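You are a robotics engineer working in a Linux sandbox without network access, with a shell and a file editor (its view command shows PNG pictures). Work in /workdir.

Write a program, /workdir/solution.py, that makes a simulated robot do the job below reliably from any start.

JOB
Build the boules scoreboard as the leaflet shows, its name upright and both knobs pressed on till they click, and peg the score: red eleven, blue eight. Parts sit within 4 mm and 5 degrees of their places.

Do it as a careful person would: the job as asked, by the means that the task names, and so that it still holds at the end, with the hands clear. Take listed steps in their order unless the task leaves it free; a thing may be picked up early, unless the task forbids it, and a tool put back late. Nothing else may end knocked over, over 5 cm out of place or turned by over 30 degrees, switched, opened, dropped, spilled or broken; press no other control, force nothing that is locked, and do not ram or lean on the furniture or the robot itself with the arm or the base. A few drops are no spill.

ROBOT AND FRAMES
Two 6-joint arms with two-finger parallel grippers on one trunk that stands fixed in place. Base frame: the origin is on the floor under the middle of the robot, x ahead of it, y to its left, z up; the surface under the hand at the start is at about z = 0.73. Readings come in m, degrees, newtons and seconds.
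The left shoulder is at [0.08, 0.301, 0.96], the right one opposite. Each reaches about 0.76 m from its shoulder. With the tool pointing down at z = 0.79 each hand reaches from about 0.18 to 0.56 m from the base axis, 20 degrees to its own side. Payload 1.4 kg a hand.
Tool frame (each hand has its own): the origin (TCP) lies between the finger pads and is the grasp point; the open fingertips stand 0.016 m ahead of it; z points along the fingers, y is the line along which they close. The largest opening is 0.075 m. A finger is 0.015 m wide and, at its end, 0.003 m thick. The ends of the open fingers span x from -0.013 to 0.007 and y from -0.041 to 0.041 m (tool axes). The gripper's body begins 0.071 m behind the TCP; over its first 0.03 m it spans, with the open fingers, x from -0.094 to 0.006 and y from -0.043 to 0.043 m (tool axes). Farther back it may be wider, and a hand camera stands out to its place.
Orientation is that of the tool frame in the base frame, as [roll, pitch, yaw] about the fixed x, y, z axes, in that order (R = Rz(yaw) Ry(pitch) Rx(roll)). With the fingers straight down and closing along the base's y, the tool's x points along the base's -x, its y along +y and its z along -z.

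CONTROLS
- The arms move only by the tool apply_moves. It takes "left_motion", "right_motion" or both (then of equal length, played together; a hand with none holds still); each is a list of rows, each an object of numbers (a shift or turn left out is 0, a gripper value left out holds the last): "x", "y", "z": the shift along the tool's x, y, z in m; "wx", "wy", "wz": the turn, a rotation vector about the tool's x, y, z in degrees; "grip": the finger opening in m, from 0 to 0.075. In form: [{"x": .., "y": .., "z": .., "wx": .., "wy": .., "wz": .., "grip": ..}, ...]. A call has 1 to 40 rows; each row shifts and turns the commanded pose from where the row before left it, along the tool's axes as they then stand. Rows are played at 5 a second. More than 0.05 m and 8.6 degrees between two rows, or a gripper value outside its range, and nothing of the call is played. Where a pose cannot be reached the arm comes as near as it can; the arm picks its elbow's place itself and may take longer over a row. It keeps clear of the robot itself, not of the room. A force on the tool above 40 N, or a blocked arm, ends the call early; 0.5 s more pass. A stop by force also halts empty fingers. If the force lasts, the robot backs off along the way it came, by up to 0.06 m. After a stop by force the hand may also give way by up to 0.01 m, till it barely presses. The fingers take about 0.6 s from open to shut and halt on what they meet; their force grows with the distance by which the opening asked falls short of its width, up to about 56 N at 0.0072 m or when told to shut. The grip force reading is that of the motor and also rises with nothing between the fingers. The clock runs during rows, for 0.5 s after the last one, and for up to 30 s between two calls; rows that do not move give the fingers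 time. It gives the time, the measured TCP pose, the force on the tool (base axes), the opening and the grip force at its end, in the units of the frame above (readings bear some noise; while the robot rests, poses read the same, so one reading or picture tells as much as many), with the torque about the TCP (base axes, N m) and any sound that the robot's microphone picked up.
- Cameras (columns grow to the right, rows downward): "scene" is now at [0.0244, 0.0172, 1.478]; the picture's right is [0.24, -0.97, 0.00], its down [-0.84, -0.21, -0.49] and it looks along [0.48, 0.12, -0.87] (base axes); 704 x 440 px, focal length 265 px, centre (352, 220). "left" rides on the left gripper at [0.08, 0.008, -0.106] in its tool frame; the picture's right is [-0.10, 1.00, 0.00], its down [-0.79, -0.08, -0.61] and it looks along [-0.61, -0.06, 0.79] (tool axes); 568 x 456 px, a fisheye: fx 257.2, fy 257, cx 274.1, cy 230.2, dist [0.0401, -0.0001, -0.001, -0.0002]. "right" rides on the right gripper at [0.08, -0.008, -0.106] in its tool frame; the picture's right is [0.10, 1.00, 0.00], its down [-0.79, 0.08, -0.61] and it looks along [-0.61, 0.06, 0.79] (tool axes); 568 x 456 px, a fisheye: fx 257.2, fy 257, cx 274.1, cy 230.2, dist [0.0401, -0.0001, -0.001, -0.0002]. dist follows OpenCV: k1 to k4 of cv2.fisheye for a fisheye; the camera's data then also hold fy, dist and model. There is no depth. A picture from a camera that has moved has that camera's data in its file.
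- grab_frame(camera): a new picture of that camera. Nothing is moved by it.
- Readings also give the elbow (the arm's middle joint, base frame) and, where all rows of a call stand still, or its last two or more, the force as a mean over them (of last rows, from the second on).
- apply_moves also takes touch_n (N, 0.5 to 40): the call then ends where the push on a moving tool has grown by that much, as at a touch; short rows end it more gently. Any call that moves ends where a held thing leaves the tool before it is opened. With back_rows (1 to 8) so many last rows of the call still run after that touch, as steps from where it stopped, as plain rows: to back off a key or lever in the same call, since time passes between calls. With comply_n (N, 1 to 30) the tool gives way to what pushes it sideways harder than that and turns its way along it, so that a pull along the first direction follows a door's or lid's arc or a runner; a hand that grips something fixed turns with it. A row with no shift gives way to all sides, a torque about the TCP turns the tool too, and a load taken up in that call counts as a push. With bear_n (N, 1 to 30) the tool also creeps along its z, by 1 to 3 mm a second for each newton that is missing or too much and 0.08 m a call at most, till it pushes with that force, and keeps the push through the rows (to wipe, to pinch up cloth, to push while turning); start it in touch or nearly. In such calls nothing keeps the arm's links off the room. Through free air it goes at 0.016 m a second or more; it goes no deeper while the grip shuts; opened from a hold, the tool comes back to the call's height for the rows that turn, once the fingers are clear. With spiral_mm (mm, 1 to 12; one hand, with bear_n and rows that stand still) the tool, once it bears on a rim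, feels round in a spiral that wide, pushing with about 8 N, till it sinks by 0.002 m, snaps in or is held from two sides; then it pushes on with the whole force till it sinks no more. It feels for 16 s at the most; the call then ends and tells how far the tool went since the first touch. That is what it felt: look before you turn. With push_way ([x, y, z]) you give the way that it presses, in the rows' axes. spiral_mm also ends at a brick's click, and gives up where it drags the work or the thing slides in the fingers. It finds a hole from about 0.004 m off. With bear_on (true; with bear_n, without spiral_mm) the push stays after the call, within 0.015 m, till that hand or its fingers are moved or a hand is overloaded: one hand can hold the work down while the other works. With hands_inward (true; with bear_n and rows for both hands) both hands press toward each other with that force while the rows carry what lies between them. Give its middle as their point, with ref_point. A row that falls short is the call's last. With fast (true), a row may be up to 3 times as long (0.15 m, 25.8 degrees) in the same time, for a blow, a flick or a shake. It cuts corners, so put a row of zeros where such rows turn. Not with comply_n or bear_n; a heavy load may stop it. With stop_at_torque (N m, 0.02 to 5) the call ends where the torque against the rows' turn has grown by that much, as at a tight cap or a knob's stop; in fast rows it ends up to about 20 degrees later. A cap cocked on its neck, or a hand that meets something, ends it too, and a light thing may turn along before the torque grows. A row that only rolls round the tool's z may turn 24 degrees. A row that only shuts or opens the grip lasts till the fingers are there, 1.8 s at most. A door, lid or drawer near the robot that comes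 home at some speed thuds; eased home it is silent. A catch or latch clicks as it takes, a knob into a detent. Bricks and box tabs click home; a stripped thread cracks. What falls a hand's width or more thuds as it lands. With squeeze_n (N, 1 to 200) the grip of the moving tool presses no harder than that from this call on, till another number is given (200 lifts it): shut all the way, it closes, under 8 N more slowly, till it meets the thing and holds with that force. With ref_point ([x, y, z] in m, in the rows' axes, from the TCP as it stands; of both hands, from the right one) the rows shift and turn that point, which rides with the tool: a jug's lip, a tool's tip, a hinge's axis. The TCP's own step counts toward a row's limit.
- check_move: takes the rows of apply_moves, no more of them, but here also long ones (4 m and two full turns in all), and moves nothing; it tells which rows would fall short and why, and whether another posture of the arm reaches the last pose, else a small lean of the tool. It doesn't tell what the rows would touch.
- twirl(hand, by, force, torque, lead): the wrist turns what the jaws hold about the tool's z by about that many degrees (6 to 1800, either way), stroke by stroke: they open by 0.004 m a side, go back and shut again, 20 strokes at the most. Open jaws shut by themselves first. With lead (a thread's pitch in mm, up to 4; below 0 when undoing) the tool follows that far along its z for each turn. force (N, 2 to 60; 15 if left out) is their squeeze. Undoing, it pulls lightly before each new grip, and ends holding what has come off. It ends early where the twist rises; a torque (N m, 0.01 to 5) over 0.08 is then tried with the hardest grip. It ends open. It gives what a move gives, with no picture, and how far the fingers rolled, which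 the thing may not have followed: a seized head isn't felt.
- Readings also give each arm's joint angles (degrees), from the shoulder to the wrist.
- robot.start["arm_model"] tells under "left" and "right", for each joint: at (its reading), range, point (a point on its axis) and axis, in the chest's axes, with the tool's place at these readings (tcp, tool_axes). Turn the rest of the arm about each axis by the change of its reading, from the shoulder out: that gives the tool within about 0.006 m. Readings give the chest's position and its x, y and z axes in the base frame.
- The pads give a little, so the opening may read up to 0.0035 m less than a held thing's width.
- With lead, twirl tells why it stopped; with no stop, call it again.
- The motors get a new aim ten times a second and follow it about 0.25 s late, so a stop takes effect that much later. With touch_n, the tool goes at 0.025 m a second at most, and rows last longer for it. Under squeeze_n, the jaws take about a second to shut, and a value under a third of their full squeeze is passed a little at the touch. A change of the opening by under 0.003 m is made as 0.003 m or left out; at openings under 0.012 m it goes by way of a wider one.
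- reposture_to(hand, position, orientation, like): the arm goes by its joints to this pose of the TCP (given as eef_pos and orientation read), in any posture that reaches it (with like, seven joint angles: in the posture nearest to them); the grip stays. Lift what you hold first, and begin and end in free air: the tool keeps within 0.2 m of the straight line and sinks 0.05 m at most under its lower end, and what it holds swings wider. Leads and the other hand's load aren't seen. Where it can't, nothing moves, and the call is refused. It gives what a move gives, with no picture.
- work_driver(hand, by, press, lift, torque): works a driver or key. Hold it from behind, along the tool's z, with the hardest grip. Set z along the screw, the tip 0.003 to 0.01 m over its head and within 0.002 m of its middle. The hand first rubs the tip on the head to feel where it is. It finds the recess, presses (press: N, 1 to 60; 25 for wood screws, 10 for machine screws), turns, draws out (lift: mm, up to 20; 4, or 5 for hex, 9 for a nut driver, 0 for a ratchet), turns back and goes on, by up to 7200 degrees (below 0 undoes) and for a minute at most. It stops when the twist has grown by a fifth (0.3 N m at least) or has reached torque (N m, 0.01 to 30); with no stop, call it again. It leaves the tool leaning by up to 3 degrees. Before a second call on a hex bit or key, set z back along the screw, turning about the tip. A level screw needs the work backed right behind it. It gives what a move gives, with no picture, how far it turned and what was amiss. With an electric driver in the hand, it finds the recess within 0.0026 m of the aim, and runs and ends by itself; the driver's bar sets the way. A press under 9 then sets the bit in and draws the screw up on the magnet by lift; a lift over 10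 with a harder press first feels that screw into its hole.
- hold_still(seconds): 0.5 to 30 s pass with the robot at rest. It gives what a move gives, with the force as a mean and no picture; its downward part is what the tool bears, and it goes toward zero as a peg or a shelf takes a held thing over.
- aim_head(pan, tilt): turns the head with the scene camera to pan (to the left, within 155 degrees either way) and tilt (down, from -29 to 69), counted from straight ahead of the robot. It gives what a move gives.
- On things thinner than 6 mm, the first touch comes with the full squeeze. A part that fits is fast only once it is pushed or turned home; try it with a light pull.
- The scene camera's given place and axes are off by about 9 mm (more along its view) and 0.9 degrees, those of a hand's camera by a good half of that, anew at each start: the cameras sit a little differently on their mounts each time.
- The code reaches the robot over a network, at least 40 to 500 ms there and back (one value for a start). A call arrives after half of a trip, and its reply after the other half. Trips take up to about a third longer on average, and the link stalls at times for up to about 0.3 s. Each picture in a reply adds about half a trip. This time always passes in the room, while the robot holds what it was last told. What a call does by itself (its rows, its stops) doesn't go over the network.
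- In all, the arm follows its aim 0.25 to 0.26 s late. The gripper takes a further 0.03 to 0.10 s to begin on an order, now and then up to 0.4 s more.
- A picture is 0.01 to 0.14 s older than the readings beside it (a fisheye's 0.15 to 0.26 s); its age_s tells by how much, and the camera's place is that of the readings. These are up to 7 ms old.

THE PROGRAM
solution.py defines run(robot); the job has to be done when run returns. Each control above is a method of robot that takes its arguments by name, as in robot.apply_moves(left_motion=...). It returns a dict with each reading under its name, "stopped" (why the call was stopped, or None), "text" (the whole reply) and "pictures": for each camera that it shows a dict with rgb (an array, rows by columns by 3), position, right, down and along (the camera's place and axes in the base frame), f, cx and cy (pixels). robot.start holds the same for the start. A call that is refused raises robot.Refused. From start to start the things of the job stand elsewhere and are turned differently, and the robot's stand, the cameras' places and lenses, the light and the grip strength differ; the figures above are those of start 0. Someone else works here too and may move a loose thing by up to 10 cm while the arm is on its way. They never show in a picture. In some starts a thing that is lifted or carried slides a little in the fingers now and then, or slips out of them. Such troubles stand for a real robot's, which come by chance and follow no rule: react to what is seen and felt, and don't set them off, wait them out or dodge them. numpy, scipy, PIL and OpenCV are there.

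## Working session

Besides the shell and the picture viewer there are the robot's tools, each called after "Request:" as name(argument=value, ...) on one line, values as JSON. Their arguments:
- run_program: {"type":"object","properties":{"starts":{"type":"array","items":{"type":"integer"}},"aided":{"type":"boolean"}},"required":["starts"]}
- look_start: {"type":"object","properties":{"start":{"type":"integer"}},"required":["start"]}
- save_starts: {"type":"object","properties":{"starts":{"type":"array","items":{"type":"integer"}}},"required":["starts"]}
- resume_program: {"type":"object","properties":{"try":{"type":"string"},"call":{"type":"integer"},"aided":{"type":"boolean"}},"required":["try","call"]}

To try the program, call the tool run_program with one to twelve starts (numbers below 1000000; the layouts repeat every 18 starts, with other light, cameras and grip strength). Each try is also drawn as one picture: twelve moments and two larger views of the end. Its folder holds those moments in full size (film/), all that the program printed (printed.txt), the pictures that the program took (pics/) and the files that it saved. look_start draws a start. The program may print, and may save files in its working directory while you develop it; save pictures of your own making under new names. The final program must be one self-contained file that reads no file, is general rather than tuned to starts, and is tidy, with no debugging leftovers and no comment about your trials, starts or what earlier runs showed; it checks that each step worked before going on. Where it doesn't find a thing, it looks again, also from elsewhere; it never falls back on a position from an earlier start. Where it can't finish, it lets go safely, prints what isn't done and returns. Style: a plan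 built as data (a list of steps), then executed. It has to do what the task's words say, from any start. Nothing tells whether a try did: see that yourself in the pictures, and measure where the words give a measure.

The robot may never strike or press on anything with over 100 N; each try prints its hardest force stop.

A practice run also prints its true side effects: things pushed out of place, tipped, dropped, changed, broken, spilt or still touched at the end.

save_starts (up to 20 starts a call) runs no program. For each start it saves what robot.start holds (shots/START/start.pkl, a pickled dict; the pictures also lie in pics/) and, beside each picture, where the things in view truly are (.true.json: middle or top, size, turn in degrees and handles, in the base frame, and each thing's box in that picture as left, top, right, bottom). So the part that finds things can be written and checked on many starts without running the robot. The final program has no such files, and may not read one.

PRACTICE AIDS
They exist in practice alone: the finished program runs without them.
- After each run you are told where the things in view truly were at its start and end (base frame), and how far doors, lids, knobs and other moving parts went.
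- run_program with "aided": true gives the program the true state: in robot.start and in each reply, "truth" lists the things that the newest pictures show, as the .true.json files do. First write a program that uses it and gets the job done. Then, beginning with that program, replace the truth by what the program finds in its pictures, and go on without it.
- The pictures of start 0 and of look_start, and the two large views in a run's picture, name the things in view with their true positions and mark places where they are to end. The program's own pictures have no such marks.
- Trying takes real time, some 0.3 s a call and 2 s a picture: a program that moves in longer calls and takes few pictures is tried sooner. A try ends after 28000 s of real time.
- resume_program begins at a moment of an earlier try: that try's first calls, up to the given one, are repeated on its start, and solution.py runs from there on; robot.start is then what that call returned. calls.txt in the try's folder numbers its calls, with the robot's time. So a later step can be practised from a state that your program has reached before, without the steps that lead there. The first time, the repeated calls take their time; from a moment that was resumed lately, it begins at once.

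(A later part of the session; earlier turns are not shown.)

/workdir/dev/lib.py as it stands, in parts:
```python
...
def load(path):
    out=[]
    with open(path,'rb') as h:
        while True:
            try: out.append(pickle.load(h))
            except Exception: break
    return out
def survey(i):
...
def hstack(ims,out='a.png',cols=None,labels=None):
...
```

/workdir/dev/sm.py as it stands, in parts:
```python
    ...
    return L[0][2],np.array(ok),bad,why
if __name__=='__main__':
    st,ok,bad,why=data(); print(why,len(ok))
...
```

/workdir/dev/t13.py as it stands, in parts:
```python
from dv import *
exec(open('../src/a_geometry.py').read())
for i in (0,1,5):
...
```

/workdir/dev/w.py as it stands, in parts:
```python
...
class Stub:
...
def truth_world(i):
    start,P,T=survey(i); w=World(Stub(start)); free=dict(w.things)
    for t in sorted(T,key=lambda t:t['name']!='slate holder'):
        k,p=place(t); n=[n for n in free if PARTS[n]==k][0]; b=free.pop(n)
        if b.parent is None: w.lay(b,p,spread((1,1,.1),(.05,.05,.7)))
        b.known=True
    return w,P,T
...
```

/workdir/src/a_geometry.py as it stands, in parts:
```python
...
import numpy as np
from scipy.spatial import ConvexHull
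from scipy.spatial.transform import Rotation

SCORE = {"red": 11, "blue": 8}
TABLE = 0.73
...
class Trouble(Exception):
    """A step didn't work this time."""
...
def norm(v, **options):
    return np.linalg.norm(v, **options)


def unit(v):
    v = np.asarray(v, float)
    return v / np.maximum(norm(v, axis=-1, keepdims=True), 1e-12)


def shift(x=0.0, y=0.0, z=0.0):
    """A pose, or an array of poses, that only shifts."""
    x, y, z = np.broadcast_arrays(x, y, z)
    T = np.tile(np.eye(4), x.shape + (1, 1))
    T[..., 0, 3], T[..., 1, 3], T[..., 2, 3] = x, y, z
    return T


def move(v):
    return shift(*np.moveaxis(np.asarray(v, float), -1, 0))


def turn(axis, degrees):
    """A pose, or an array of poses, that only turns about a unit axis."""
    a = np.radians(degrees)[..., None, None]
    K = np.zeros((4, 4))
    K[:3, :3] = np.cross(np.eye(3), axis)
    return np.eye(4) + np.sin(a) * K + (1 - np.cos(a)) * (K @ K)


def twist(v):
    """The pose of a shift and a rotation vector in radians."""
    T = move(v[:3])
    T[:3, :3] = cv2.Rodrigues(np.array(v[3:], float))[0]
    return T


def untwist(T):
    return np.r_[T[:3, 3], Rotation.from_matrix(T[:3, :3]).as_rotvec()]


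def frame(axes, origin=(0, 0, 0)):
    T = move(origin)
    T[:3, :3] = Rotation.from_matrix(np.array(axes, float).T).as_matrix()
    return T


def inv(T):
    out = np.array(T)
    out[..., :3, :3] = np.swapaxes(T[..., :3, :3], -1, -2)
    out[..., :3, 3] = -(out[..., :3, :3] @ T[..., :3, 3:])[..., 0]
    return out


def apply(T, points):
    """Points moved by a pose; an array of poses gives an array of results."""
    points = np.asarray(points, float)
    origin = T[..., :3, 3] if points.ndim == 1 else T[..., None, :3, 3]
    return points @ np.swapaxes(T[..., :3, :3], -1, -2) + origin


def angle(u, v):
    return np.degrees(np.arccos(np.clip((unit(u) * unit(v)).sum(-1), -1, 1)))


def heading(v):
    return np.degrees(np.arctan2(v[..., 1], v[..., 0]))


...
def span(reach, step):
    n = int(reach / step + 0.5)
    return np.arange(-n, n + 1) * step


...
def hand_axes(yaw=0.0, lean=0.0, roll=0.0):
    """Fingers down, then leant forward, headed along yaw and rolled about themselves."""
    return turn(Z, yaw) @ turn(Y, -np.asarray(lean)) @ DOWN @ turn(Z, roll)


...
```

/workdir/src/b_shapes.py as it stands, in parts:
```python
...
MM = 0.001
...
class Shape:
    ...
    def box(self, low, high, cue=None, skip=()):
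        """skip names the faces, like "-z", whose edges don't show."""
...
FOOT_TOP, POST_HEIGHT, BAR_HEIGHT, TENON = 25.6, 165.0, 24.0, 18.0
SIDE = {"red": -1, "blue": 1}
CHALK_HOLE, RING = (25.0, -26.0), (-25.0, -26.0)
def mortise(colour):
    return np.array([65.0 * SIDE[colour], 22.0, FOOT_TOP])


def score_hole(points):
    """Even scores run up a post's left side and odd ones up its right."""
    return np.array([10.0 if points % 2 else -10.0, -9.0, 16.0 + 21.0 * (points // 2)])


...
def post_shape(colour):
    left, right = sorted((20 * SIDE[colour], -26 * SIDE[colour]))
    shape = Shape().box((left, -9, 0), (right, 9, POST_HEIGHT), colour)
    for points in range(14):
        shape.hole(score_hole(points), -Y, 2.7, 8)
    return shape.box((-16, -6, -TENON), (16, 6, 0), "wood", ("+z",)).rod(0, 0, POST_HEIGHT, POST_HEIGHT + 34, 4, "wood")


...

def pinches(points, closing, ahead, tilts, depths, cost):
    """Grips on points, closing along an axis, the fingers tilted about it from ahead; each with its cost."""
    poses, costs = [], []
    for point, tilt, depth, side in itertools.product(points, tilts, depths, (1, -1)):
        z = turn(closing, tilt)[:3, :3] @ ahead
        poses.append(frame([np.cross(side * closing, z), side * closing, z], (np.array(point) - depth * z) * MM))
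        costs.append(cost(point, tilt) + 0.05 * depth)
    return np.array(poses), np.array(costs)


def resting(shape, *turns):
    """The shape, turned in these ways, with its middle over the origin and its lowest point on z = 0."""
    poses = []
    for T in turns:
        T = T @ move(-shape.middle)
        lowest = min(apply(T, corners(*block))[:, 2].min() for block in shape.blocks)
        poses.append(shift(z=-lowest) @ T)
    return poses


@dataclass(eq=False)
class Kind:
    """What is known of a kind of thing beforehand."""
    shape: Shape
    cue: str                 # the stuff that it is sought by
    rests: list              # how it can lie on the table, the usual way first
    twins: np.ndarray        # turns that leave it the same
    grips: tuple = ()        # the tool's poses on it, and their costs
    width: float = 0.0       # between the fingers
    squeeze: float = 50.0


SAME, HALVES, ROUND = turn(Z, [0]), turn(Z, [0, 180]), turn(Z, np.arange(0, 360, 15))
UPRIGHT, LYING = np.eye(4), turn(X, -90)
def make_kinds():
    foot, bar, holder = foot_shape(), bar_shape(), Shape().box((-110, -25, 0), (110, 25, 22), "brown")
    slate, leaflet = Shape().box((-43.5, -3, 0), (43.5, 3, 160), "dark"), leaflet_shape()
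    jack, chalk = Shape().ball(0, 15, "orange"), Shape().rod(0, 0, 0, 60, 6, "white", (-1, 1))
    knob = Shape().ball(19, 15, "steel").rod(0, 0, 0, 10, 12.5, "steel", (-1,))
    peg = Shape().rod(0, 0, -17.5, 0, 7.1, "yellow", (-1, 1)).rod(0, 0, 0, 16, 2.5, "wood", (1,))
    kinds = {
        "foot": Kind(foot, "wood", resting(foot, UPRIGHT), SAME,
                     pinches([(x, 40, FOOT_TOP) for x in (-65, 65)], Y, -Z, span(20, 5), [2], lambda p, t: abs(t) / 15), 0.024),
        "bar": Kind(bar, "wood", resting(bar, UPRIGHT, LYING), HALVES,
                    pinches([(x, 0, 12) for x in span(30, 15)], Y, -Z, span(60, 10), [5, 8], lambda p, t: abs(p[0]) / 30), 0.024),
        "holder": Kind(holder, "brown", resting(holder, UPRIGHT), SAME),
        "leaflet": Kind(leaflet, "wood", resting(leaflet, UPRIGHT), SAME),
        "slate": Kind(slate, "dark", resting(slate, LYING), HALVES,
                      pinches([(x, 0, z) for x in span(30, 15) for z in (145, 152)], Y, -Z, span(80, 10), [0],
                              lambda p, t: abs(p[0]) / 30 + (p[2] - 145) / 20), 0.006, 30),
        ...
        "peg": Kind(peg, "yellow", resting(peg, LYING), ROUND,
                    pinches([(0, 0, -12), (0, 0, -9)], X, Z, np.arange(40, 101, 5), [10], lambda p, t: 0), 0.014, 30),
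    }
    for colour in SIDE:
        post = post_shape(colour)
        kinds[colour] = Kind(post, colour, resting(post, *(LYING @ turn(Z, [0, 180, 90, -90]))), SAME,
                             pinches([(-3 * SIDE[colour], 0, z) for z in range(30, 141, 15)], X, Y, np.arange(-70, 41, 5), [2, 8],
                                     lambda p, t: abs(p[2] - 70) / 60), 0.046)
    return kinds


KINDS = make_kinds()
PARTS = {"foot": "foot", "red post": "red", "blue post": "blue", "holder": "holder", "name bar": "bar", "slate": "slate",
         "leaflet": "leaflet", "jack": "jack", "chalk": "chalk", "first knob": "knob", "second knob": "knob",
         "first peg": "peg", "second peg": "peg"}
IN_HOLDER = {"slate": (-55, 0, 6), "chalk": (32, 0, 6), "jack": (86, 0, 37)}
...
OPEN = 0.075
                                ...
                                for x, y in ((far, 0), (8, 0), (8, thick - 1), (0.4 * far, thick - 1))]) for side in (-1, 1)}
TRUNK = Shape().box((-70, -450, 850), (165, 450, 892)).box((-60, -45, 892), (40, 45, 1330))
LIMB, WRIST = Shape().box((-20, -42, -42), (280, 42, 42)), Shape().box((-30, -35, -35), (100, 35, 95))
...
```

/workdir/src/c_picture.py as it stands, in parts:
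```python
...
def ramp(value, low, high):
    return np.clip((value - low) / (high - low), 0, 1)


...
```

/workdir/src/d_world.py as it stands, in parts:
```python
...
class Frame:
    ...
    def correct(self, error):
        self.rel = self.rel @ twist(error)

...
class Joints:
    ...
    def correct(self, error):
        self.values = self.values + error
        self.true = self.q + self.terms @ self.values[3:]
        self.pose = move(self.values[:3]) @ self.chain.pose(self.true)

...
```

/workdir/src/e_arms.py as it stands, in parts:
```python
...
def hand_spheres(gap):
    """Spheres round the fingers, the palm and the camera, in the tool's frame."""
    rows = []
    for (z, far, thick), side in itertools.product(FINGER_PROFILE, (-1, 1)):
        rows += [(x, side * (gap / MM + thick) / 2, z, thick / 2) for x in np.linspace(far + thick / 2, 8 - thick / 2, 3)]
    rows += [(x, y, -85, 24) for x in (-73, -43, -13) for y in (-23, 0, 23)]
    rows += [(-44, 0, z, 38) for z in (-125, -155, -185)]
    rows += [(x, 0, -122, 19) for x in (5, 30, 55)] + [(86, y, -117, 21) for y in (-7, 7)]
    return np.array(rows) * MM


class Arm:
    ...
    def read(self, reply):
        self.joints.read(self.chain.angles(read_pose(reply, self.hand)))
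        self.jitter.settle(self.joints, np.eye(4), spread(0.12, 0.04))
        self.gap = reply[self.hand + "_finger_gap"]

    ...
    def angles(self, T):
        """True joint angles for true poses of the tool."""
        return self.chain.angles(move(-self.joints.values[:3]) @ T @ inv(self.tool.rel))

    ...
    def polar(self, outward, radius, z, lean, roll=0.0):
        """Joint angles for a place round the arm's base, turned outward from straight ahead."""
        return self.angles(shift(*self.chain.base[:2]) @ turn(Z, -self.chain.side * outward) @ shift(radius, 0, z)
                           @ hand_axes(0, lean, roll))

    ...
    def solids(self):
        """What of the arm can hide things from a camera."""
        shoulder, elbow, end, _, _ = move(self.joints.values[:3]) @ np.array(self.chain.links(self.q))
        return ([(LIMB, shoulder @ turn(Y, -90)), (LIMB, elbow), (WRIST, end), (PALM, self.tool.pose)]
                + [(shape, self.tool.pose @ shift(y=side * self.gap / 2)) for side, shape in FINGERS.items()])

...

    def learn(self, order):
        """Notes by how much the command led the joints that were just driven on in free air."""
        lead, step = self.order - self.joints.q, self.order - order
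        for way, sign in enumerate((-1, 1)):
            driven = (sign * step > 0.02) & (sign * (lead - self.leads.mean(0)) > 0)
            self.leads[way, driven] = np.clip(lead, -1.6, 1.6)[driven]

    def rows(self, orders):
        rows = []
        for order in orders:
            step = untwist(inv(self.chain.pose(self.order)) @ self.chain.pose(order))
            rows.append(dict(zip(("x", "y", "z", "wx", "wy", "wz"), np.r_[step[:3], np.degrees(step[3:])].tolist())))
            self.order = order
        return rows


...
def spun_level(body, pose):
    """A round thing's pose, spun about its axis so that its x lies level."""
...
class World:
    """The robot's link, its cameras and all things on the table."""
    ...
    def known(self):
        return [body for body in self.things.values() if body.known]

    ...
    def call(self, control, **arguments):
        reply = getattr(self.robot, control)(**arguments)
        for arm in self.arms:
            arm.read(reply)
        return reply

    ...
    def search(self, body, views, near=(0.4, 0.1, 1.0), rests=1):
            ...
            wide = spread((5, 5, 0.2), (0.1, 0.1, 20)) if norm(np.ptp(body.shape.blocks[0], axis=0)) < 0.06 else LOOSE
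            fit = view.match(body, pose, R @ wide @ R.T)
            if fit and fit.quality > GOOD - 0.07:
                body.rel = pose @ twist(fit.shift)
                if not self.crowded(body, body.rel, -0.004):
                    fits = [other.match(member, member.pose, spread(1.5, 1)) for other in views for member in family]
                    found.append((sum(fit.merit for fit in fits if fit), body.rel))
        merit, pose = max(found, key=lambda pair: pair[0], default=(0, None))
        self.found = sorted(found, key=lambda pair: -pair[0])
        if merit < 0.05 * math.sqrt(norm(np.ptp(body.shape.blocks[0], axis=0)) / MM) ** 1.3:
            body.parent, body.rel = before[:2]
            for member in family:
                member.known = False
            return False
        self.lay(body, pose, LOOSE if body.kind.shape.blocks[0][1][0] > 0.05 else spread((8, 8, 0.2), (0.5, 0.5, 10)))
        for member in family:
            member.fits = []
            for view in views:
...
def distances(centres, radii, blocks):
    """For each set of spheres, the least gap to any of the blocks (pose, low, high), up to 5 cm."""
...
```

```bash
cd /workdir; df -h . | tail -1; python - <<'E'
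import re
p='src/a_geometry.py'; s=open(p).read()
s=s.replace('''from scipy.spatial import ConvexHull
''','''from scipy.sparse.csgraph import dijkstra
from scipy.spatial import ConvexHull
''')
s=s.replace('''def angle(u, v):''','''def between(A, B, shares):
    """Poses on the straight way from one to another."""
    step = untwist(inv(A) @ B)
    return np.array([A @ twist(step * share) for share in shares])


def apart(A, B):
    """The distance and the angle between poses."""
    trace = (A[..., :3, :3] * B[..., :3, :3]).sum((-1, -2))
    return norm(A[..., :3, 3] - B[..., :3, 3], axis=-1), np.degrees(np.arccos(np.clip((trace - 1) / 2, -1, 1)))


def angle(u, v):''')
open(p,'w').write(s)

p='src/b_shapes.py'; s=open(p).read()
a=s.index('def pinches('); b=s.index('def resting(')
s=s[:a]+'''def pinches(width, points, closing, ahead, tilts, pads, cost):
    """Grips that close along an axis, tilted about it from ahead, with a point at a place (x, z) on the pads."""
    grips = []
    for point, tilt, (x, z), side in itertools.product(points, tilts, pads, (1, -1)):
        way = turn(closing, tilt)[:3, :3] @ ahead
        pose = frame([np.cross(side * closing, way), side * closing, way], np.array(point) * MM) @ shift(-x * MM, 0, -z * MM)
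        grips.append(Grip(pose, width * MM, cost(point, tilt) + 0.1 * (z - pads[0][1])))
    return grips


'''+s[b:]
s=s.replace('''def pinches(''','''@dataclass
class Grip:
    pose: np.ndarray         # the tool's, in the thing's frame
    width: float
    cost: float


def pinches(''',1)
s=s.replace('''    grips: tuple = ()        # the tool's poses on it, and their costs
    width: float = 0.0       # between the fingers
    squeeze: float = 50.0
''','''    grips: list = ()
    squeeze: float = 50.0
    spare: float = 0.008     # between it and each open finger
''')
a=s.index('    kinds = {\n'); b=s.index('    return kinds')
s=s[:a]+'''    walls = [pinches(2 * half, [(x, y, FOOT_TOP) for x in (-65, 65)], Y, -Z, span(30, 5), [(-4, 1)], lambda p, t: abs(t) / 12)
             for y, half in ((40.1, 11.9), (-18.1, 33.9))]
    kinds = {
        "foot": Kind(foot, "wood", resting(foot, UPRIGHT), SAME, walls[0] + walls[1], 200, 0.0035),
        "bar": Kind(bar, "wood", resting(bar, UPRIGHT, LYING), HALVES,
                    pinches(24, [(x, 0, 12) for x in span(30, 15)], Y, -Z, span(60, 10), [(0, 4), (0, 8)], lambda p, t: abs(p[0]) / 30)),
        "holder": Kind(holder, "brown", resting(holder, UPRIGHT), SAME),
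        "leaflet": Kind(leaflet, "wood", resting(leaflet, UPRIGHT), SAME),
        "slate": Kind(slate, "dark", resting(slate, LYING), HALVES,
                      pinches(6, [(x, 0, z) for x in span(24, 12) for z in (146, 153)], Y, -Z, span(80, 5), [(0, 3)],
                              lambda p, t: abs(p[0]) / 30 + (p[2] - 146) / 20), 40),
        "jack": Kind(jack, "orange", resting(jack, UPRIGHT), (ROUND[:, None] @ turn(X, span(60, 15))).reshape(-1, 4, 4),
                     pinches(30, [(0, 0, 0)], X, -Z, [0], [(0, 4), (0, 8)], lambda p, t: 0), 25),
        "chalk": Kind(chalk, "white", resting(chalk, LYING, UPRIGHT), ROUND,
                      pinches(12, [(0, 0, 44), (0, 0, 52)], X, -Z, np.arange(0, 121, 10), [(0, 4), (0, 9)],
                              lambda p, t: (p[2] - 44) / 20), 12),
        "knob": Kind(knob, "steel", resting(knob, UPRIGHT, turn(X, -82)), ROUND,
                     pinches(30, [(0, 0, 19)], X, -Z, np.arange(0, 101, 10), [(-1, 2), (0, 6)], lambda p, t: t / 60)),
        "peg": Kind(peg, "yellow", resting(peg, LYING), ROUND,
                    pinches(14, [(0, 0, -12), (0, 0, -9)], X, Z, np.arange(40, 101, 5), [(1, 9), (2, 11)], lambda p, t: t / 60), 40),
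    }
    for colour in SIDE:
        post = post_shape(colour)
        kinds[colour] = Kind(post, colour, resting(post, *(LYING @ turn(Z, [0, 180, 90, -90]))), SAME,
                             pinches(46, [(-3 * SIDE[colour], 0, z) for z in range(30, 141, 15)], X, Y, np.arange(-70, 41, 5),
                                     [(0, 4), (0, 8)], lambda p, t: abs(p[2] - 70) / 60))
'''+s[b:]
s=s.replace('box((-70, -450, 850), (165, 450, 892))','box((-70, -450, 815), (165, 450, 892))')
open(p,'w').write(s)

p='src/e_arms.py'; s=open(p).read()
a=s.index('    def learn(self, order):'); b=s.index('    def rows(self, orders):')
s=s[:a]+'''    def learn(self, orders, start):
        """Notes by how much the command led the joints that were just driven on in free air."""
        lead, way = self.order - self.joints.q, np.zeros(6)
        for step in np.diff(orders, axis=0):
            way = np.where(np.abs(step) > 0.01, np.sign(step), way)
        # After a long way the weight on a joint has changed, and with it the leads of both directions.
        change = lead - np.where(way > 0, self.leads[1], self.leads[0])
        both = 0.8 * ramp(norm(self.joints.q - start), 1, 8)
        self.leads += (way != 0) * change * np.where([way < 0, way > 0], 1, both)
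        excess = np.diff(self.leads, axis=0)[0] - np.clip(np.diff(self.leads, axis=0)[0], 0.5 * self.FRICTION, 4 * self.FRICTION)
        self.leads += np.where(way > 0, [[1], [0]], [[0], [-1]]) * excess

'''+s[b:]
s=s.replace('''        self.found = sorted(found, key=lambda pair: -pair[0])
''','')
s=s.replace('''rows += [(x, y, -85, 24)''','''rows += [(x, y, -85, 25)''')
open(p,'w').write(s)
E
cat > src/f_paths.py <<'E'


# ---------------------------------------------------------------- paths and moves

STRIDE = np.array([7, 7, 6, 4, 3, 2]) * MM      # about how far a degree of each joint moves the hand


def blocks_of(solids, grow=0.0):
    return [(T, low - grow, high + grow) for shape, T in solids for low, high in shape.blocks]


class Space:
    """What an arm has to keep clear of: the table, some things, the robot and perhaps the other arm."""

    def __init__(self, arm, gap, things, other=None, load=None):
        self.arm, self.spheres = arm, hand_spheres(gap)
        if load:
            spheres = load.shape.spheres()
            self.spheres = np.vstack([self.spheres, np.c_[apply(load.rel, spheres[:, :3]), 1.2 * spheres[:, 3]]])
        self.blocks = blocks_of([(thing.shape, thing.pose) for thing in things]) + blocks_of(other.solids() if other else [], 0.012)

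    def gaps(self, q, tips_down=False):
        """The least gaps to the things and the table; with tips_down the fingers may just touch the table."""
        centres, radii = self.arm.spheres(q, self.spheres)
        heights = centres[..., 2] - radii - TABLE
        if tips_down:
            heights[(radii < 0.006) & (heights > -0.0005)] = 1.0
        radii = radii + 0.003 * (radii > 0.018)
        return np.minimum(heights.min(-1) - 0.003, distances(centres, radii, self.blocks))

    def freedom(self, q):
        """Above 0 where the arm is off its joints' limits, the trunk and itself."""
        centres, radii = self.arm.spheres(q, hand_spheres(OPEN)[::2], as_read=True)
        trunk = distances(centres[..., 8:, :], radii[8:], blocks_of([(TRUNK, np.eye(4))]))
        own = norm(centres[..., 11:, None, :] - centres[..., None, :5, :], axis=-1) - radii[11:, None] - radii[:5]
        limits = self.arm.chain.slack(q + self.arm.joints.q - self.arm.q)
        return np.minimum(np.minimum(trunk - 0.008, own.min((-1, -2)) - 0.004), (limits - 2) * 0.003)

    def excess(self, q, margin):
        return np.minimum(self.gaps(q) - margin, self.freedom(q))

    def _waypoints(self, ends, count, random):
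        """Joint angles near the ends and between them, mostly raised and drawn in."""
        shares = np.clip(random.uniform(-0.4, 1.4, (count, 1)), 0, 1)
        poses, sizes = self.arm.pose(ends[0] + shares * (ends[1] - ends[0])), random.uniform(0.1, 1, (count, 1))
        inward = unit((self.arm.chain.base - poses[:, :3, 3]) * (1, 1, 0))
        steps = random.normal(size=(count, 3)) * 0.04 + random.uniform(0, 0.3, (count, 1)) * Z + random.uniform(0, 0.2, (count, 1)) * inward
        leans = turn(Y, (sizes * random.normal(size=(count, 1)))[:, 0] * 25)
        return self.arm.angles(move(sizes * steps) @ poses @ leans) + sizes * random.normal(size=(count, 6)) * (3, 0, 0, 0, 8, 12)

    def route(self, start, goal, random):
        """The corners of a clear way in joint angles; the widest of some margins that there is a way for."""
        ends = np.array([start, goal])
        for margin, count in ((0.025, 200), (0.015, 400), (0.008, 900)):
            nodes = self._waypoints(ends, count, random)
            nodes = np.vstack([ends, nodes[self.excess(nodes, margin) > 0]])
            lengths = norm((nodes[:, None] - nodes) * STRIDE, axis=-1)
            costs, tight, tried = lengths + 0.04, self.excess(ends, margin) - 0.002, set()
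            for _ in range(300):
                total, before = dijkstra(costs, indices=1, return_predecessors=True)
                if np.isinf(total[0]):
                    break
                chain = [0]
                while chain[-1] != 1:
                    chain.append(before[chain[-1]])
                for i, j in set(zip(chain, chain[1:])) - tried:
                    q = np.linspace(nodes[i], nodes[j], int(lengths[i, j] / 0.008) + 2)
                    # Where an end is tight, the way has to widen from there.
                    needed = np.minimum((tight + 0.15 * norm((q[:, None] - ends) * STRIDE, axis=-1)).min(1), 0)
                    if (self.excess(q, margin) < needed).any():
                        costs[i, j] = costs[j, i] = np.inf
                        break
                    tried.add((i, j))
                else:
                    return nodes[chain]
        raise Trouble("no clear way")


def eased(distance, degrees, pace):
    """The shares of a way that start and end gently; pace 1 is the fastest."""
    count = math.ceil(max(distance / 0.036, degrees / 6.2, 1e-6) / pace * math.pi / 2 + 0.5)
    return (1 - np.cos(np.linspace(0, math.pi, count + 1)[1:])) / 2


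class Mover:
    """Moves the arms through the world."""

    def __init__(self, world):
        self.world, self.random = world, np.random.default_rng(1)

    def other(self, arm):
        return self.world.arms[arm is self.world.arms[0]]

    def space(self, arm):
        return Space(arm, arm.gap, [thing for thing in self.world.known() if thing is not arm.load], self.other(arm), arm.load)

    def play(self, arm, orders, grip=None, **options):
        """Sends commands to an arm; the last reply."""
        for k in range(0, len(orders), 40):
            rows = arm.rows(orders[k:k + 40])
            if grip is not None:
                rows[0]["grip"] = float(grip)
            try:
                reply = self.world.call("apply_moves", **{arm.hand + "_motion": rows}, **options)
                why = reply["stopped"] or ("out of reach" in reply["text"] and "out of reach")
            except self.world.robot.Refused as refusal:
                why = str(refusal)
            if why:
                arm.order = arm.joints.q
                raise Trouble(why)
        return reply

    def follow(self, arm, path, free=True):
        orders, start = [arm.order] + arm.orders(path), arm.joints.q
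        self.play(arm, orders[1:])
        if free:
            arm.learn(orders, start)

    def travel(self, arm, goal):
        """Goes to joint angles round all that is in the way."""
        if norm((goal - arm.q) * STRIDE) < 0.012:
            return
        pace = 1.0 if not arm.load else 0.4 if arm.load.kind is KINDS["foot"] else 0.65
        ends, path = self.space(arm).route(arm.q, goal, self.random), []
        for a, b in zip(ends, ends[1:]):
            poses = arm.pose(np.linspace(a, b, 11))
            path += [a + (b - a) * share for share in eased(*10 * np.max(apart(poses[1:], poses[:-1]), 1), pace)]
        self.follow(arm, path)

    def glide(self, arm, pose, pace=0.25, free=True):
        """Goes straight to a pose of the tool."""
        path = arm.angles(between(arm.tool.pose, pose, eased(*apart(arm.tool.pose, pose), pace)))
        if arm.chain.slack(path).min() < -4:
            raise Trouble("out of reach")
        self.follow(arm, path, free)

    def settle(self, arm, pose, tolerance, point=(0, 0, 0)):
        """Corrects the joints till a point of the tool is where a pose puts it."""
        for _ in range(6):
            miss = norm(apply(pose, point) - apply(arm.tool.pose, point))
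            if miss < tolerance and apart(pose, arm.tool.pose)[1] < 0.6 * tolerance / MM:
                break
            self.glide(arm, pose)

    def fingers(self, arm, gap, **options):
        return self.play(arm, [arm.order], gap, **options)

    def park(self, arm):
        self.travel(arm, arm.polar(80, 0.2, 0.99, 10))

    def viewpoints(self, arm, point, distance, space):
        """Joint angles at which an arm's camera has a point in clear view past its fingers, and the camera's places."""
        count, uniform = 2500, self.random.uniform
        axes = hand_axes(heading(point - arm.chain.base) + uniform(-60, 60, count), uniform(-25, 85, count), uniform(-70, 70, count))
        sight = unit(np.c_[uniform(-0.4, 0.4, count), uniform(-0.65, -0.1, count), np.ones(count)]) * distance * uniform(0.8, 1.6, (count, 1))
        q = arm.angles(move(point) @ axes @ move(-apply(arm.camera.rel, sight)))
        q = q[arm.chain.slack(q) > 6]
        q = q[space.excess(q, 0.03) > 0]
        return q, (arm.pose(q) @ arm.camera.rel)[:, :3, 3]
E
cat > src/g_grips.py <<'E'


# ---------------------------------------------------------------- the board, and grips that lead there

@dataclass
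class Seat:
    """A part's place on the board."""
    pose: np.ndarray         # in the foot's frame
    bases: tuple = ()        # the parts that it goes into
    depth: float = 0.0       # how far it goes in
    push: float = 2.0        # newtons that take it home
    way: tuple = (0, 0, -1)


def make_seats():
    seats = {"foot": Seat(np.eye(4))}
    posts, centre = ("red post", "blue post"), (mortise("red") + mortise("blue")) / 2 * MM
    for colour, number in zip(SIDE, ("first", "second")):
        post, name = move(mortise(colour) * MM), colour + " post"
        seats[name] = Seat(post, ("foot",), TENON * MM, 4)
        seats[number + " knob"] = Seat(post @ shift(z=(POST_HEIGHT + BAR_HEIGHT) * MM), (name,), 0.010, 30)
        seats[number + " peg"] = Seat(post @ move(score_hole(SCORE[colour]) * MM) @ LYING, (name,), 0.016, 1, (0, 1, 0))
    seats["slate"] = Seat(move(centre), posts, POST_HEIGHT * MM)
    seats["name bar"] = Seat(move(centre) @ shift(z=POST_HEIGHT * MM), posts, 0.034, 4)
    seats["chalk"] = Seat(move(np.r_[CHALK_HOLE, FOOT_TOP - 16] * MM), ("foot",), 0.016, 1)
    seats["jack"] = Seat(move(np.r_[RING, 41.5] * MM), ("foot",), 0.004, 0.5)
    return seats


SEATS = make_seats()
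STANDOFF, LIFT, REGRASP = 0.045, 0.03, 5.0


@dataclass
class Stop:
    """A pose of a part where it is taken or left, and its way out from there."""
    pose: np.ndarray
    out: np.ndarray


class Transfer:
    """Finds the arm and grip that take a part to its goal, by way of free spots on the table where need be.

    Costs are kept in rows with a column for each arm and grip.
    """

    def __init__(self, world, body, things):
        self.world, self.body, self.things = world, body, [thing for thing in things if thing is not body]
        self.holder = next((arm for arm in world.arms if arm.load is body), None)
        grips = list(body.kind.grips) + ([Grip(inv(body.rel), self.holder.gap, 0.0)] if self.holder else [])
        self.columns = list(itertools.product(world.arms, grips))
        self.poses = body.kind.twins[:, None] @ np.array([grip.pose for grip in grips])
        self.gap = min(max(grip.width for grip in grips) + 2 * body.kind.spare, OPEN)
        self.fixed = np.array([grip.cost for _, grip in self.columns]) + self._overlaps()

    def _overlaps(self):
        """Infinite for the grips in which the palm or the camera would meet the part itself."""
        spheres = hand_spheres(OPEN)
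        spheres = spheres[spheres[:, 3] > 0.018]
        gaps = distances(apply(self.poses[0], spheres[:, :3]), spheres[:, 3], blocks_of([(self.body.shape, np.eye(4))]))
        return np.tile(np.where(gaps > 0.003, 0, np.inf), 2)

    def costs(self, stop, exact=True):
        """The cost of each column at a stop, and its best twin; only exact ones heed what is in the way."""
        tools, rows = stop.pose @ self.poses, []
        for arm in self.world.arms:
            cost, live = np.zeros(tools.shape[:2]), tools[..., 2, 2] < 0.35
            space = Space(arm, self.gap, self.things)
            checks = [(0, 0), (0, 1), (1, 0), (0, 0.2), (0.4, 0), (0, 0.5)]
            for back, out in checks if exact else checks[:1]:
                q = arm.angles(move(out * stop.out) @ tools[live] @ shift(z=-back * STANDOFF))
                slack = arm.chain.slack(q)
                here = np.where(slack > 4, 2 * ramp(slack, 22, 4) + np.abs(q[:, 4] - 90) / 60 + np.abs(q[:, 5]) / 200, np.inf)
                k = np.isfinite(here)
                if exact and k.any():
                    gaps, freedom = space.gaps(q[k], tips_down=True), space.freedom(q[k])
                    here[k] += np.where((gaps > 0.001) & (freedom > 0), 2 * ramp(gaps, 0.012, 0.001) + ramp(freedom, 0.015, 0), np.inf)
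                cost[live] = np.maximum(cost[live], here)
                live &= np.isfinite(cost)
            rows.append(np.where(live, cost, np.inf))
        return np.hstack(rows).min(0), np.hstack(rows).argmin(0)

    def plan(self, source, goal, spots, direct=True):
        """The arm, the grip at the source and the next stop with its twin turned in; spots gives the free spots."""
        if self.holder:
            start = np.array([0 if arm is self.holder and grip is self.columns[-1][1] else np.inf for arm, grip in self.columns])
            first = np.zeros(len(start), int)
        else:
            start, first = self.costs(source)
        stops, tables = [goal], [self.costs(goal)]
        column, best = int(np.argmin(start + self.fixed + tables[0][0])), 0
        if not direct or (start + self.fixed + tables[0][0])[column] > REGRASP + 3:
            stops += spots()
            tables += [self.costs(stop, exact=False) for stop in stops[1:]]
            column, best = self._detour(start, stops, tables, direct)
        arm, grip = self.columns[column]
        twins = self.body.kind.twins
        grip = Grip(twins[first[column]] @ grip.pose, grip.width, grip.cost)
        return arm, grip, Stop(stops[best].pose @ twins[tables[best][1][column]] @ inv(twins[first[column]]), stops[best].out), best == 0

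    def _detour(self, start, stops, tables, direct):
        """The first column and stop of the cheapest way with up to three regrasps; stops get exact when they are chosen."""
        exact, again = {0}, self.fixed + np.array([np.inf if self.holder and grip is self.columns[-1][1] else 0 for _, grip in self.columns])
        while True:
            C = np.array([table[0] for table in tables])
            levels = [np.r_[0, np.full(len(C) - 1, np.inf)]]
            for _ in range(3):
                onward = (C + levels[-1][:, None]).min(0)
                levels.append(np.r_[0, (C[1:] + onward + again).min(1) + REGRASP])
            entry, chain = start + self.fixed, []
            for level in levels[::-1]:
                totals = C + level[:, None] + entry
                totals[0] += 0 if direct or chain else np.inf
                stop, column = np.unravel_index(np.argmin(totals), totals.shape)
                if np.isinf(totals[stop, column]):
                    raise Trouble("no grip leads there")
                chain.append((int(column), int(stop)))
                entry = C[stop] + again
                if stop == 0:
                    break
            rough = {stop for _, stop in chain} - exact
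            if not rough:
                return chain[0]
            for stop in rough:
                tables[stop] = self.costs(stops[stop])
            exact |= rough
E
```

```text
/dev/vda        252G  1.9G   80G   3% /
```

```bash
cd /workdir; python - <<'E'
p='src/g_grips.py'; s=open(p).read()
a=s.index("        arm, grip = self.columns[column]\n"); b=s.index("    def _detour")
s=s[:a]+'''        twins = self.body.kind.twins
        return Leg(*self.columns[column], twins[first[column]], stops[best].pose @ twins[tables[best][1][column]], best == 0)

'''+s[b:]
s=s.replace('''"""The arm, the grip at the source and the next stop with its twin turned in; spots gives the free spots."""''','''"""The next leg of the way; spots gives the free spots when they are needed."""''')
s=s.replace('''class Transfer:''','''@dataclass
class Leg:
    """One carry of a part: the grip is on the part turned by twin, which ends in the pose."""
    arm: Arm
    grip: Grip
    twin: np.ndarray
    pose: np.ndarray
    last: bool


class Transfer:''')
open(p,'w').write(s)
E
cd dev; cat > site_t.py <<'E'
from w import *
from multiprocessing import Pool
ORDER=["red post","blue post","slate","name bar","first knob","second knob","jack","chalk","first peg","second peg"]
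def job(a):
    o,r,k=a
    w=World(Stub(survey(0)[0])); 
    for arm in w.arms: arm.joints.values[:]=0; arm.tool.rel=np.eye(4); arm.joints.correct(0)
    site=shift(0.06,0.3,TABLE)@turn(Z,o)@shift(r)@turn(Z,k-90)
    f=w.things['foot']; f.rel=site; f.known=True; out='%3d %.2f %3d (%.2f %.2f):'%(o,r,k,*site[:2,3])
    for n in ORDER:
        b=w.things[n]; s=SEATS[n]; t=Transfer(w,b,w.known())
        c,tw=t.costs(Stop(site@s.pose,-(site[:3,:3]@s.way)*(s.depth+0.02))); c=c+t.fixed; K=len(c)//2
        if 'post' in n: c[[g.pose[2,2]<-0.62 for _,g in t.columns]]=np.inf
        out+=' %s %.1f/%.1f'%(n[:1]+n.split()[-1][:2],c[:K].min(),c[K:].min())
        b.parent=None; b.rel=site@s.pose; b.known=True
    return out.replace('inf','-')
if __name__=='__main__':
    t=time.time()
    for o in Pool(2).map(job,[(o,r,k) for o in (-40,-25,-10,5) for r in (0.36,0.40,0.44) for k in (-15,0,15)]): print(o)
    print(time.time()-t)
E
python site_t.py
```

```text
-40 0.36 -15 (0.34 0.07): rpo 0.7/- bpo 1.5/- ssl -/1.0 nba 1.9/0.2 fkn 1.3/0.6 skn 1.3/0.5 jja 1.5/- cch 0.7/- fpe 2.3/3.3 spe 2.7/-
-40 0.36   0 (0.34 0.07): rpo 0.8/- bpo -/- ssl -/0.8 nba 2.9/0.0 fkn 1.3/0.7 skn 1.3/0.3 jja 1.7/- cch 1.4/- fpe 2.2/3.1 spe -/-
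-40 0.36  15 (0.34 0.07): rpo 0.9/3.8 bpo -/- ssl -/1.0 nba 1.9/0.2 fkn 1.3/0.8 skn 1.3/0.5 jja 1.9/- cch 1.5/- fpe 2.3/3.1 spe -/-
-40 0.40 -15 (0.37 0.04): rpo 0.7/- bpo 0.5/- ssl -/1.0 nba 2.3/0.2 fkn 1.3/0.6 skn 1.3/0.5 jja 1.4/2.6 cch 0.6/3.6 fpe 2.3/3.2 spe 2.5/3.0
-40 0.40   0 (0.37 0.04): rpo 0.3/- bpo 0.6/4.3 ssl -/0.9 nba -/0.1 fkn 1.3/0.7 skn 1.3/0.4 jja 1.4/2.5 cch 0.6/3.1 fpe 2.2/3.1 spe 2.5/3.1
-40 0.40  15 (0.37 0.04): rpo 0.5/1.8 bpo 1.6/2.2 ssl -/1.1 nba 2.3/0.3 fkn 1.3/0.8 skn 1.3/0.5 jja 1.4/2.4 cch 0.7/2.9 fpe 2.2/3.1 spe -/3.2
-40 0.44 -15 (0.40 0.02): rpo 0.6/- bpo 0.3/- ssl -/0.9 nba 3.5/0.1 fkn 1.5/0.8 skn 1.3/0.4 jja 1.4/2.5 cch 0.1/1.3 fpe 2.3/3.2 spe 2.5/3.0
-40 0.44   0 (0.40 0.02): rpo 0.3/- bpo 0.3/1.4 ssl -/0.9 nba -/0.1 fkn 1.6/0.8 skn 1.6/0.5 jja 1.4/2.2 cch 0.1/1.0 fpe 2.2/3.1 spe 2.5/3.0
-40 0.44  15 (0.40 0.02): rpo 0.3/1.5 bpo 0.6/1.8 ssl -/1.4 nba 3.5/0.4 fkn 1.3/0.8 skn 1.5/0.6 jja 1.4/1.9 cch 0.5/0.9 fpe 2.2/3.1 spe 2.3/3.1
-25 0.36 -15 (0.39 0.15): rpo 0.7/- bpo 0.9/- ssl -/3.0 nba 1.9/0.0 fkn 1.3/1.4 skn 1.3/0.5 jja 1.5/2.4 cch 0.7/- fpe 2.3/3.6 spe 2.5/3.2
-25 0.36   0 (0.39 0.15): rpo 0.8/- bpo 0.8/2.1 ssl -/3.3 nba 2.9/0.2 fkn 1.3/1.2 skn 1.3/0.6 jja 1.6/2.1 cch 0.8/1.1 fpe 2.2/3.2 spe 2.5/3.1
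-25 0.36  15 (0.39 0.15): rpo 0.9/- bpo 0.7/1.5 ssl -/3.7 nba 1.9/0.6 fkn 1.3/1.5 skn 1.3/0.8 jja 1.8/1.8 cch 1.1/0.7 fpe 2.2/3.0 spe 2.5/3.2
-25 0.40 -15 (0.42 0.13): rpo 0.7/- bpo 0.5/- ssl -/3.0 nba 2.3/0.0 fkn 1.3/2.0 skn 1.3/0.5 jja 1.4/2.3 cch 0.5/1.2 fpe 2.3/3.5 spe 2.5/3.1
-25 0.40   0 (0.42 0.13): rpo 0.3/- bpo 0.3/1.5 ssl -/3.4 nba -/0.4 fkn 1.3/1.7 skn 1.3/0.6 jja 1.4/2.0 cch 0.4/0.8 fpe 2.2/3.1 spe 2.5/3.1
-25 0.40  15 (0.42 0.13): rpo 0.5/3.3 bpo 0.7/1.3 ssl -/3.8 nba 2.3/0.6 fkn 1.3/1.5 skn 1.3/1.1 jja 1.4/1.7 cch 0.5/0.4 fpe 2.2/2.9 spe 2.3/2.8
-25 0.44 -15 (0.46 0.11): rpo 0.6/- bpo 0.3/- ssl -/3.1 nba 3.5/0.1 fkn 1.5/2.0 skn 1.3/0.6 jja 1.4/2.2 cch 0.1/1.0 fpe 2.3/3.3 spe 2.5/3.1
-25 0.44   0 (0.46 0.11): rpo 0.3/- bpo 0.3/1.8 ssl -/3.5 nba -/0.4 fkn 1.6/1.7 skn 1.6/0.8 jja 1.4/1.9 cch 0.1/0.7 fpe 2.2/3.1 spe 2.5/3.1
-25 0.44  15 (0.46 0.11): rpo 0.3/2.6 bpo 0.6/1.2 ssl -/3.9 nba 3.5/0.7 fkn 1.3/1.5 skn 1.5/1.1 jja 1.4/1.6 cch 0.4/0.3 fpe 2.2/2.8 spe 2.3/2.7
-10 0.36 -15 (0.41 0.24): rpo 0.7/- bpo 0.9/- ssl -/3.2 nba 1.9/1.1 fkn 1.3/2.2 skn 1.3/1.0 jja 1.5/2.1 cch 0.7/0.9 fpe 2.3/3.3 spe 2.5/3.2
-10 0.36   0 (0.41 0.24): rpo 0.8/- bpo 0.8/2.2 ssl -/3.6 nba 2.9/1.5 fkn 1.3/1.9 skn 1.3/1.2 jja 1.6/1.8 cch 0.6/0.5 fpe 2.2/3.0 spe 2.5/3.0
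-10 0.36  15 (0.41 0.24): rpo 0.9/- bpo 0.7/1.1 ssl -/- nba 1.9/- fkn 1.3/1.9 skn 1.3/1.5 jja 1.8/1.7 cch 0.8/0.2 fpe 2.2/2.7 spe 2.3/2.5
-10 0.40 -15 (0.45 0.23): rpo 0.7/- bpo 0.5/- ssl -/3.3 nba 2.3/1.2 fkn 1.3/2.5 skn 1.3/0.9 jja 1.4/2.1 cch 0.5/0.8 fpe 2.3/3.3 spe 2.5/3.1
-10 0.40   0 (0.45 0.23): rpo 0.3/- bpo 0.3/2.1 ssl -/3.7 nba -/2.0 fkn 1.3/1.8 skn 1.3/1.3 jja 1.4/1.8 cch 0.4/0.4 fpe 2.2/2.9 spe 2.5/2.9
-10 0.40  15 (0.45 0.23): rpo 0.5/- bpo 0.7/1.0 ssl -/- nba 2.3/- fkn 1.3/2.0 skn 1.3/1.8 jja 1.4/1.7 cch 0.5/0.1 fpe 2.2/2.6 spe 2.3/2.5
-10 0.44 -15 (0.49 0.22): rpo 0.6/- bpo 0.3/- ssl -/3.4 nba 3.5/1.4 fkn 1.5/3.2 skn 1.3/1.2 jja 1.4/2.1 cch 0.1/0.7 fpe 2.3/3.2 spe 2.5/3.1
-10 0.44   0 (0.49 0.22): rpo 0.3/- bpo 0.3/2.2 ssl -/- nba -/- fkn 1.6/2.4 skn 1.6/1.5 jja 1.4/1.7 cch 0.1/0.4 fpe 2.2/2.9 spe 2.5/2.8
-10 0.44  15 (0.49 0.22): rpo 0.3/- bpo 0.6/1.0 ssl -/- nba 3.5/- fkn 1.3/1.9 skn 1.5/1.9 jja 1.4/1.6 cch 0.4/0.0 fpe 2.2/2.5 spe 2.3/2.4
  5 0.36 -15 (0.42 0.33): rpo 0.7/- bpo 0.9/- ssl -/- nba 1.9/- fkn 1.3/- skn 1.3/1.4 jja 1.5/- cch 0.7/0.9 fpe 2.3/- spe 2.5/3.0
  5 0.36   0 (0.42 0.33): rpo 0.8/- bpo 0.8/3.3 ssl -/- nba 2.9/- fkn 1.3/- skn 1.3/1.8 jja 1.6/- cch 0.6/0.2 fpe 2.2/3.6 spe 2.5/2.7
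  5 0.36  15 (0.42 0.33): rpo 0.9/- bpo 0.7/0.9 ssl -/- nba 1.9/- fkn 1.3/- skn 1.3/2.0 jja 1.8/4.6 cch 0.8/0.1 fpe 2.2/2.7 spe 2.3/2.3
  5 0.40 -15 (0.46 0.33): rpo 0.7/- bpo 0.5/- ssl -/- nba 2.3/- fkn 1.3/- skn 1.3/1.5 jja 1.4/- cch 0.5/2.2 fpe 2.3/- spe 2.5/2.9
  5 0.40   0 (0.46 0.33): rpo 0.3/- bpo 0.3/- ssl -/- nba -/- fkn 1.3/- skn 1.3/1.9 jja 1.4/- cch 0.4/1.5 fpe 2.2/- spe 2.5/2.6
  5 0.40  15 (0.46 0.33): rpo 0.5/- bpo 0.7/2.4 ssl -/- nba 2.3/- fkn 1.3/- skn 1.3/1.9 jja 1.4/- cch 0.5/1.4 fpe 2.2/- spe 2.3/2.3
  5 0.44 -15 (0.50 0.34): rpo 0.6/- bpo 0.3/- ssl -/- nba 3.5/- fkn 1.5/- skn 1.3/1.7 jja 1.4/- cch 0.1/- fpe 2.3/- spe 2.5/2.9
  5 0.44   0 (0.50 0.34): rpo 0.3/- bpo 0.3/- ssl -/- nba -/- fkn 1.6/- skn 1.6/1.9 jja 1.4/- cch 0.1/- fpe 2.2/- spe 2.5/2.5
  5 0.44  15 (0.50 0.34): rpo 0.3/- bpo 0.6/- ssl -/- nba 3.5/- fkn 1.3/- skn 1.5/2.2 jja 1.4/- cch 0.4/- fpe 2.2/- spe 2.3/2.4
25.26287078857422
```

```bash
cd /workdir/dev; cat >> w.py <<'E'
def ideal(i):
    w,P,T=truth_world(i)
    for arm in w.arms: arm.joints.values[:]=0; arm.tool.rel=np.eye(4); arm.joints.correct(0)
    for n in IN_HOLDER: w.things[n].known=True
    return w
E
cat > src_t.py <<'E'
from w import *
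from multiprocessing import Pool
def job(i):
    w=ideal(i); out='%d:'%i
    b=w.things['slate']; t=Transfer(w,b,w.known()); c,tw=t.costs(Stop(b.pose,Z*0.035)); c=c+t.fixed; K=len(c)//2
    out+=' slate (%.2f %.2f) %.0f'%(*b.pose[:2,3],heading(b.pose[:3,0]))
    tilt=np.array([angle(g.pose[:3,2],-Z) for _,g in t.columns])
    for h,sl in (('L',slice(0,K)),('R',slice(K,None))):
        ok=np.isfinite(c[sl]); out+=f' {h} '+('%2.0f..%2.0f c%.1f'%(tilt[sl][ok].min(),tilt[sl][ok].max(),c[sl].min()) if ok.any() else '      -    ')
    for n,b in w.things.items():
        if n in('slate','holder','leaflet'): continue
        t=Transfer(w,b,w.known()); b.rel=spun_level(b,b.rel) if b.parent is None else b.rel
        c,tw=t.costs(Stop(b.pose,Z*0.035)); c=c+t.fixed; K=len(c)//2
        out+=' %s %.0f/%.0f'%(n[:1]+n.split()[-1][:2],c[:K].min(),c[K:].min())
    return out.replace('inf','-')+('' if w.things['leaflet'].known else ' NOLEAF')
if __name__=='__main__':
    for o in Pool(2).map(job,range(18)): print(o)
E
python src_t.py; python - <<'E'
from w import *
hstack([Image.fromarray(survey(i)[1][0][1]['rgb']).crop((100,20,600,380)).resize((800,576),Image.LANCZOS) for i in (5,12)])
E
```

```text
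0: slate (0.57 0.01) -54 L 30..80 c0.4 R       -     ffo 0/- rpo 1/- bpo 1/- nba 0/2 jja -/2 cch -/0 fkn 0/0 skn 0/0 fpe 2/2 spe 2/2
1: slate (0.49 0.00) -71 L 15..80 c0.4 R 30..70 c2.8 ffo 0/- rpo 1/- bpo 1/- nba 0/0 jja 3/1 cch 1/0 fkn 0/1 skn 1/0 fpe 2/1 spe 1/2 NOLEAF
2: slate (0.49 -0.06) -88 L 30..80 c0.9 R  0..75 c0.9 ffo 0/1 rpo 1/- bpo 1/- nba 0/0 jja 3/1 cch 1/0 fkn 0/2 skn 0/0 fpe 2/2 spe 1/2
3: slate (0.64 -0.14) -60 L 70..80 c0.9 R       -     ffo 1/2 rpo 1/- bpo 0/- nba 0/0 jja -/2 cch -/1 fkn -/0 skn 2/0 fpe 1/2 spe 2/1
4: slate (0.50 -0.08) -87 L 35..80 c0.8 R  0..70 c0.9 ffo 0/1 rpo 1/- bpo 1/- nba 1/1 jja -/1 cch 1/0 fkn 1/0 skn 3/1 fpe 2/2 spe -/-
5: slate (0.56 0.30) -45 L 10..80 c0.5 R       -     ffo 0/- rpo 1/- bpo 1/- nba 0/- jja 2/- cch 1/- fkn 0/2 skn 2/- fpe 2/1 spe 2/1
6: slate (0.52 -0.14) -107 L       -     R 10..80 c0.6 ffo 0/1 rpo 1/- bpo 0/- nba 0/0 jja -/1 cch -/0 fkn -/0 skn 2/4 fpe -/- spe -/-
7: slate (0.67 -0.10) -114 L       -     R 60..80 c1.2 ffo 0/- rpo 1/- bpo 1/- nba 0/1 jja -/1 cch -/0 fkn 1/0 skn -/0 fpe 1/2 spe 2/1
8: slate (0.55 -0.04) -116 L       -     R 25..80 c0.6 ffo 0/2 rpo 1/- bpo 1/- nba 0/0 jja 2/1 cch 0/0 fkn 3/2 skn 1/0 fpe 2/2 spe -/-
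9: slate (0.55 -0.22) -119 L       -     R 10..80 c0.6 ffo 0/0 rpo 1/- bpo 1/- nba 0/5 jja -/1 cch -/0 fkn 0/0 skn 0/0 fpe -/- spe -/-
10: slate (0.56 -0.10) -74 L 50..80 c0.8 R       -     ffo 0/2 rpo 1/- bpo 1/- nba 0/0 jja -/2 cch -/0 fkn 1/0 skn 2/0 fpe 2/2 spe 2/2
11: slate (0.56 -0.04) -101 L       -     R 35..80 c0.9 ffo 0/- rpo 1/- bpo 1/- nba 0/1 jja -/1 cch 2/0 fkn -/- skn 0/1 fpe 1/2 spe 2/1
12: slate (0.52 -0.08) -83 L 40..80 c0.9 R 15..70 c1.7 ffo 0/5 rpo 1/- bpo 1/- nba 0/0 jja -/1 cch -/0 fkn 0/0 skn 0/0 fpe 3/3 spe 2/1
13: slate (0.51 -0.10) -74 L 35..80 c0.6 R 30..40 c4.2 ffo 1/- rpo 0/- bpo 1/- nba 0/0 jja -/1 cch -/1 fkn 1/0 skn 0/0 fpe 1/2 spe 1/2
14: slate (0.50 0.00) -87 L 25..80 c0.8 R 10..75 c0.9 ffo 1/- rpo 1/- bpo 1/- nba 0/1 jja 2/1 cch 1/0 fkn 0/1 skn 0/- fpe 1/2 spe 2/1
15: slate (0.49 -0.15) -99 L 60..80 c1.5 R  0..75 c0.7 ffo 0/2 rpo 1/- bpo 0/- nba 0/0 jja -/1 cch 2/0 fkn 1/1 skn 0/0 fpe 2/1 spe -/-
16: slate (0.55 -0.12) -104 L       -     R 15..80 c0.8 ffo 0/0 rpo 1/- bpo 1/- nba 0/2 jja -/1 cch 2/1 fkn 1/0 skn 0/0 fpe 1/2 spe 3/3
17: slate (0.48 -0.17) -99 L 60..80 c1.6 R  0..70 c0.7 ffo 0/3 rpo 1/- bpo 0/- nba 0/0 jja -/1 cch 3/0 fkn -/1 skn 0/0 fpe 2/2 spe -/-
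```

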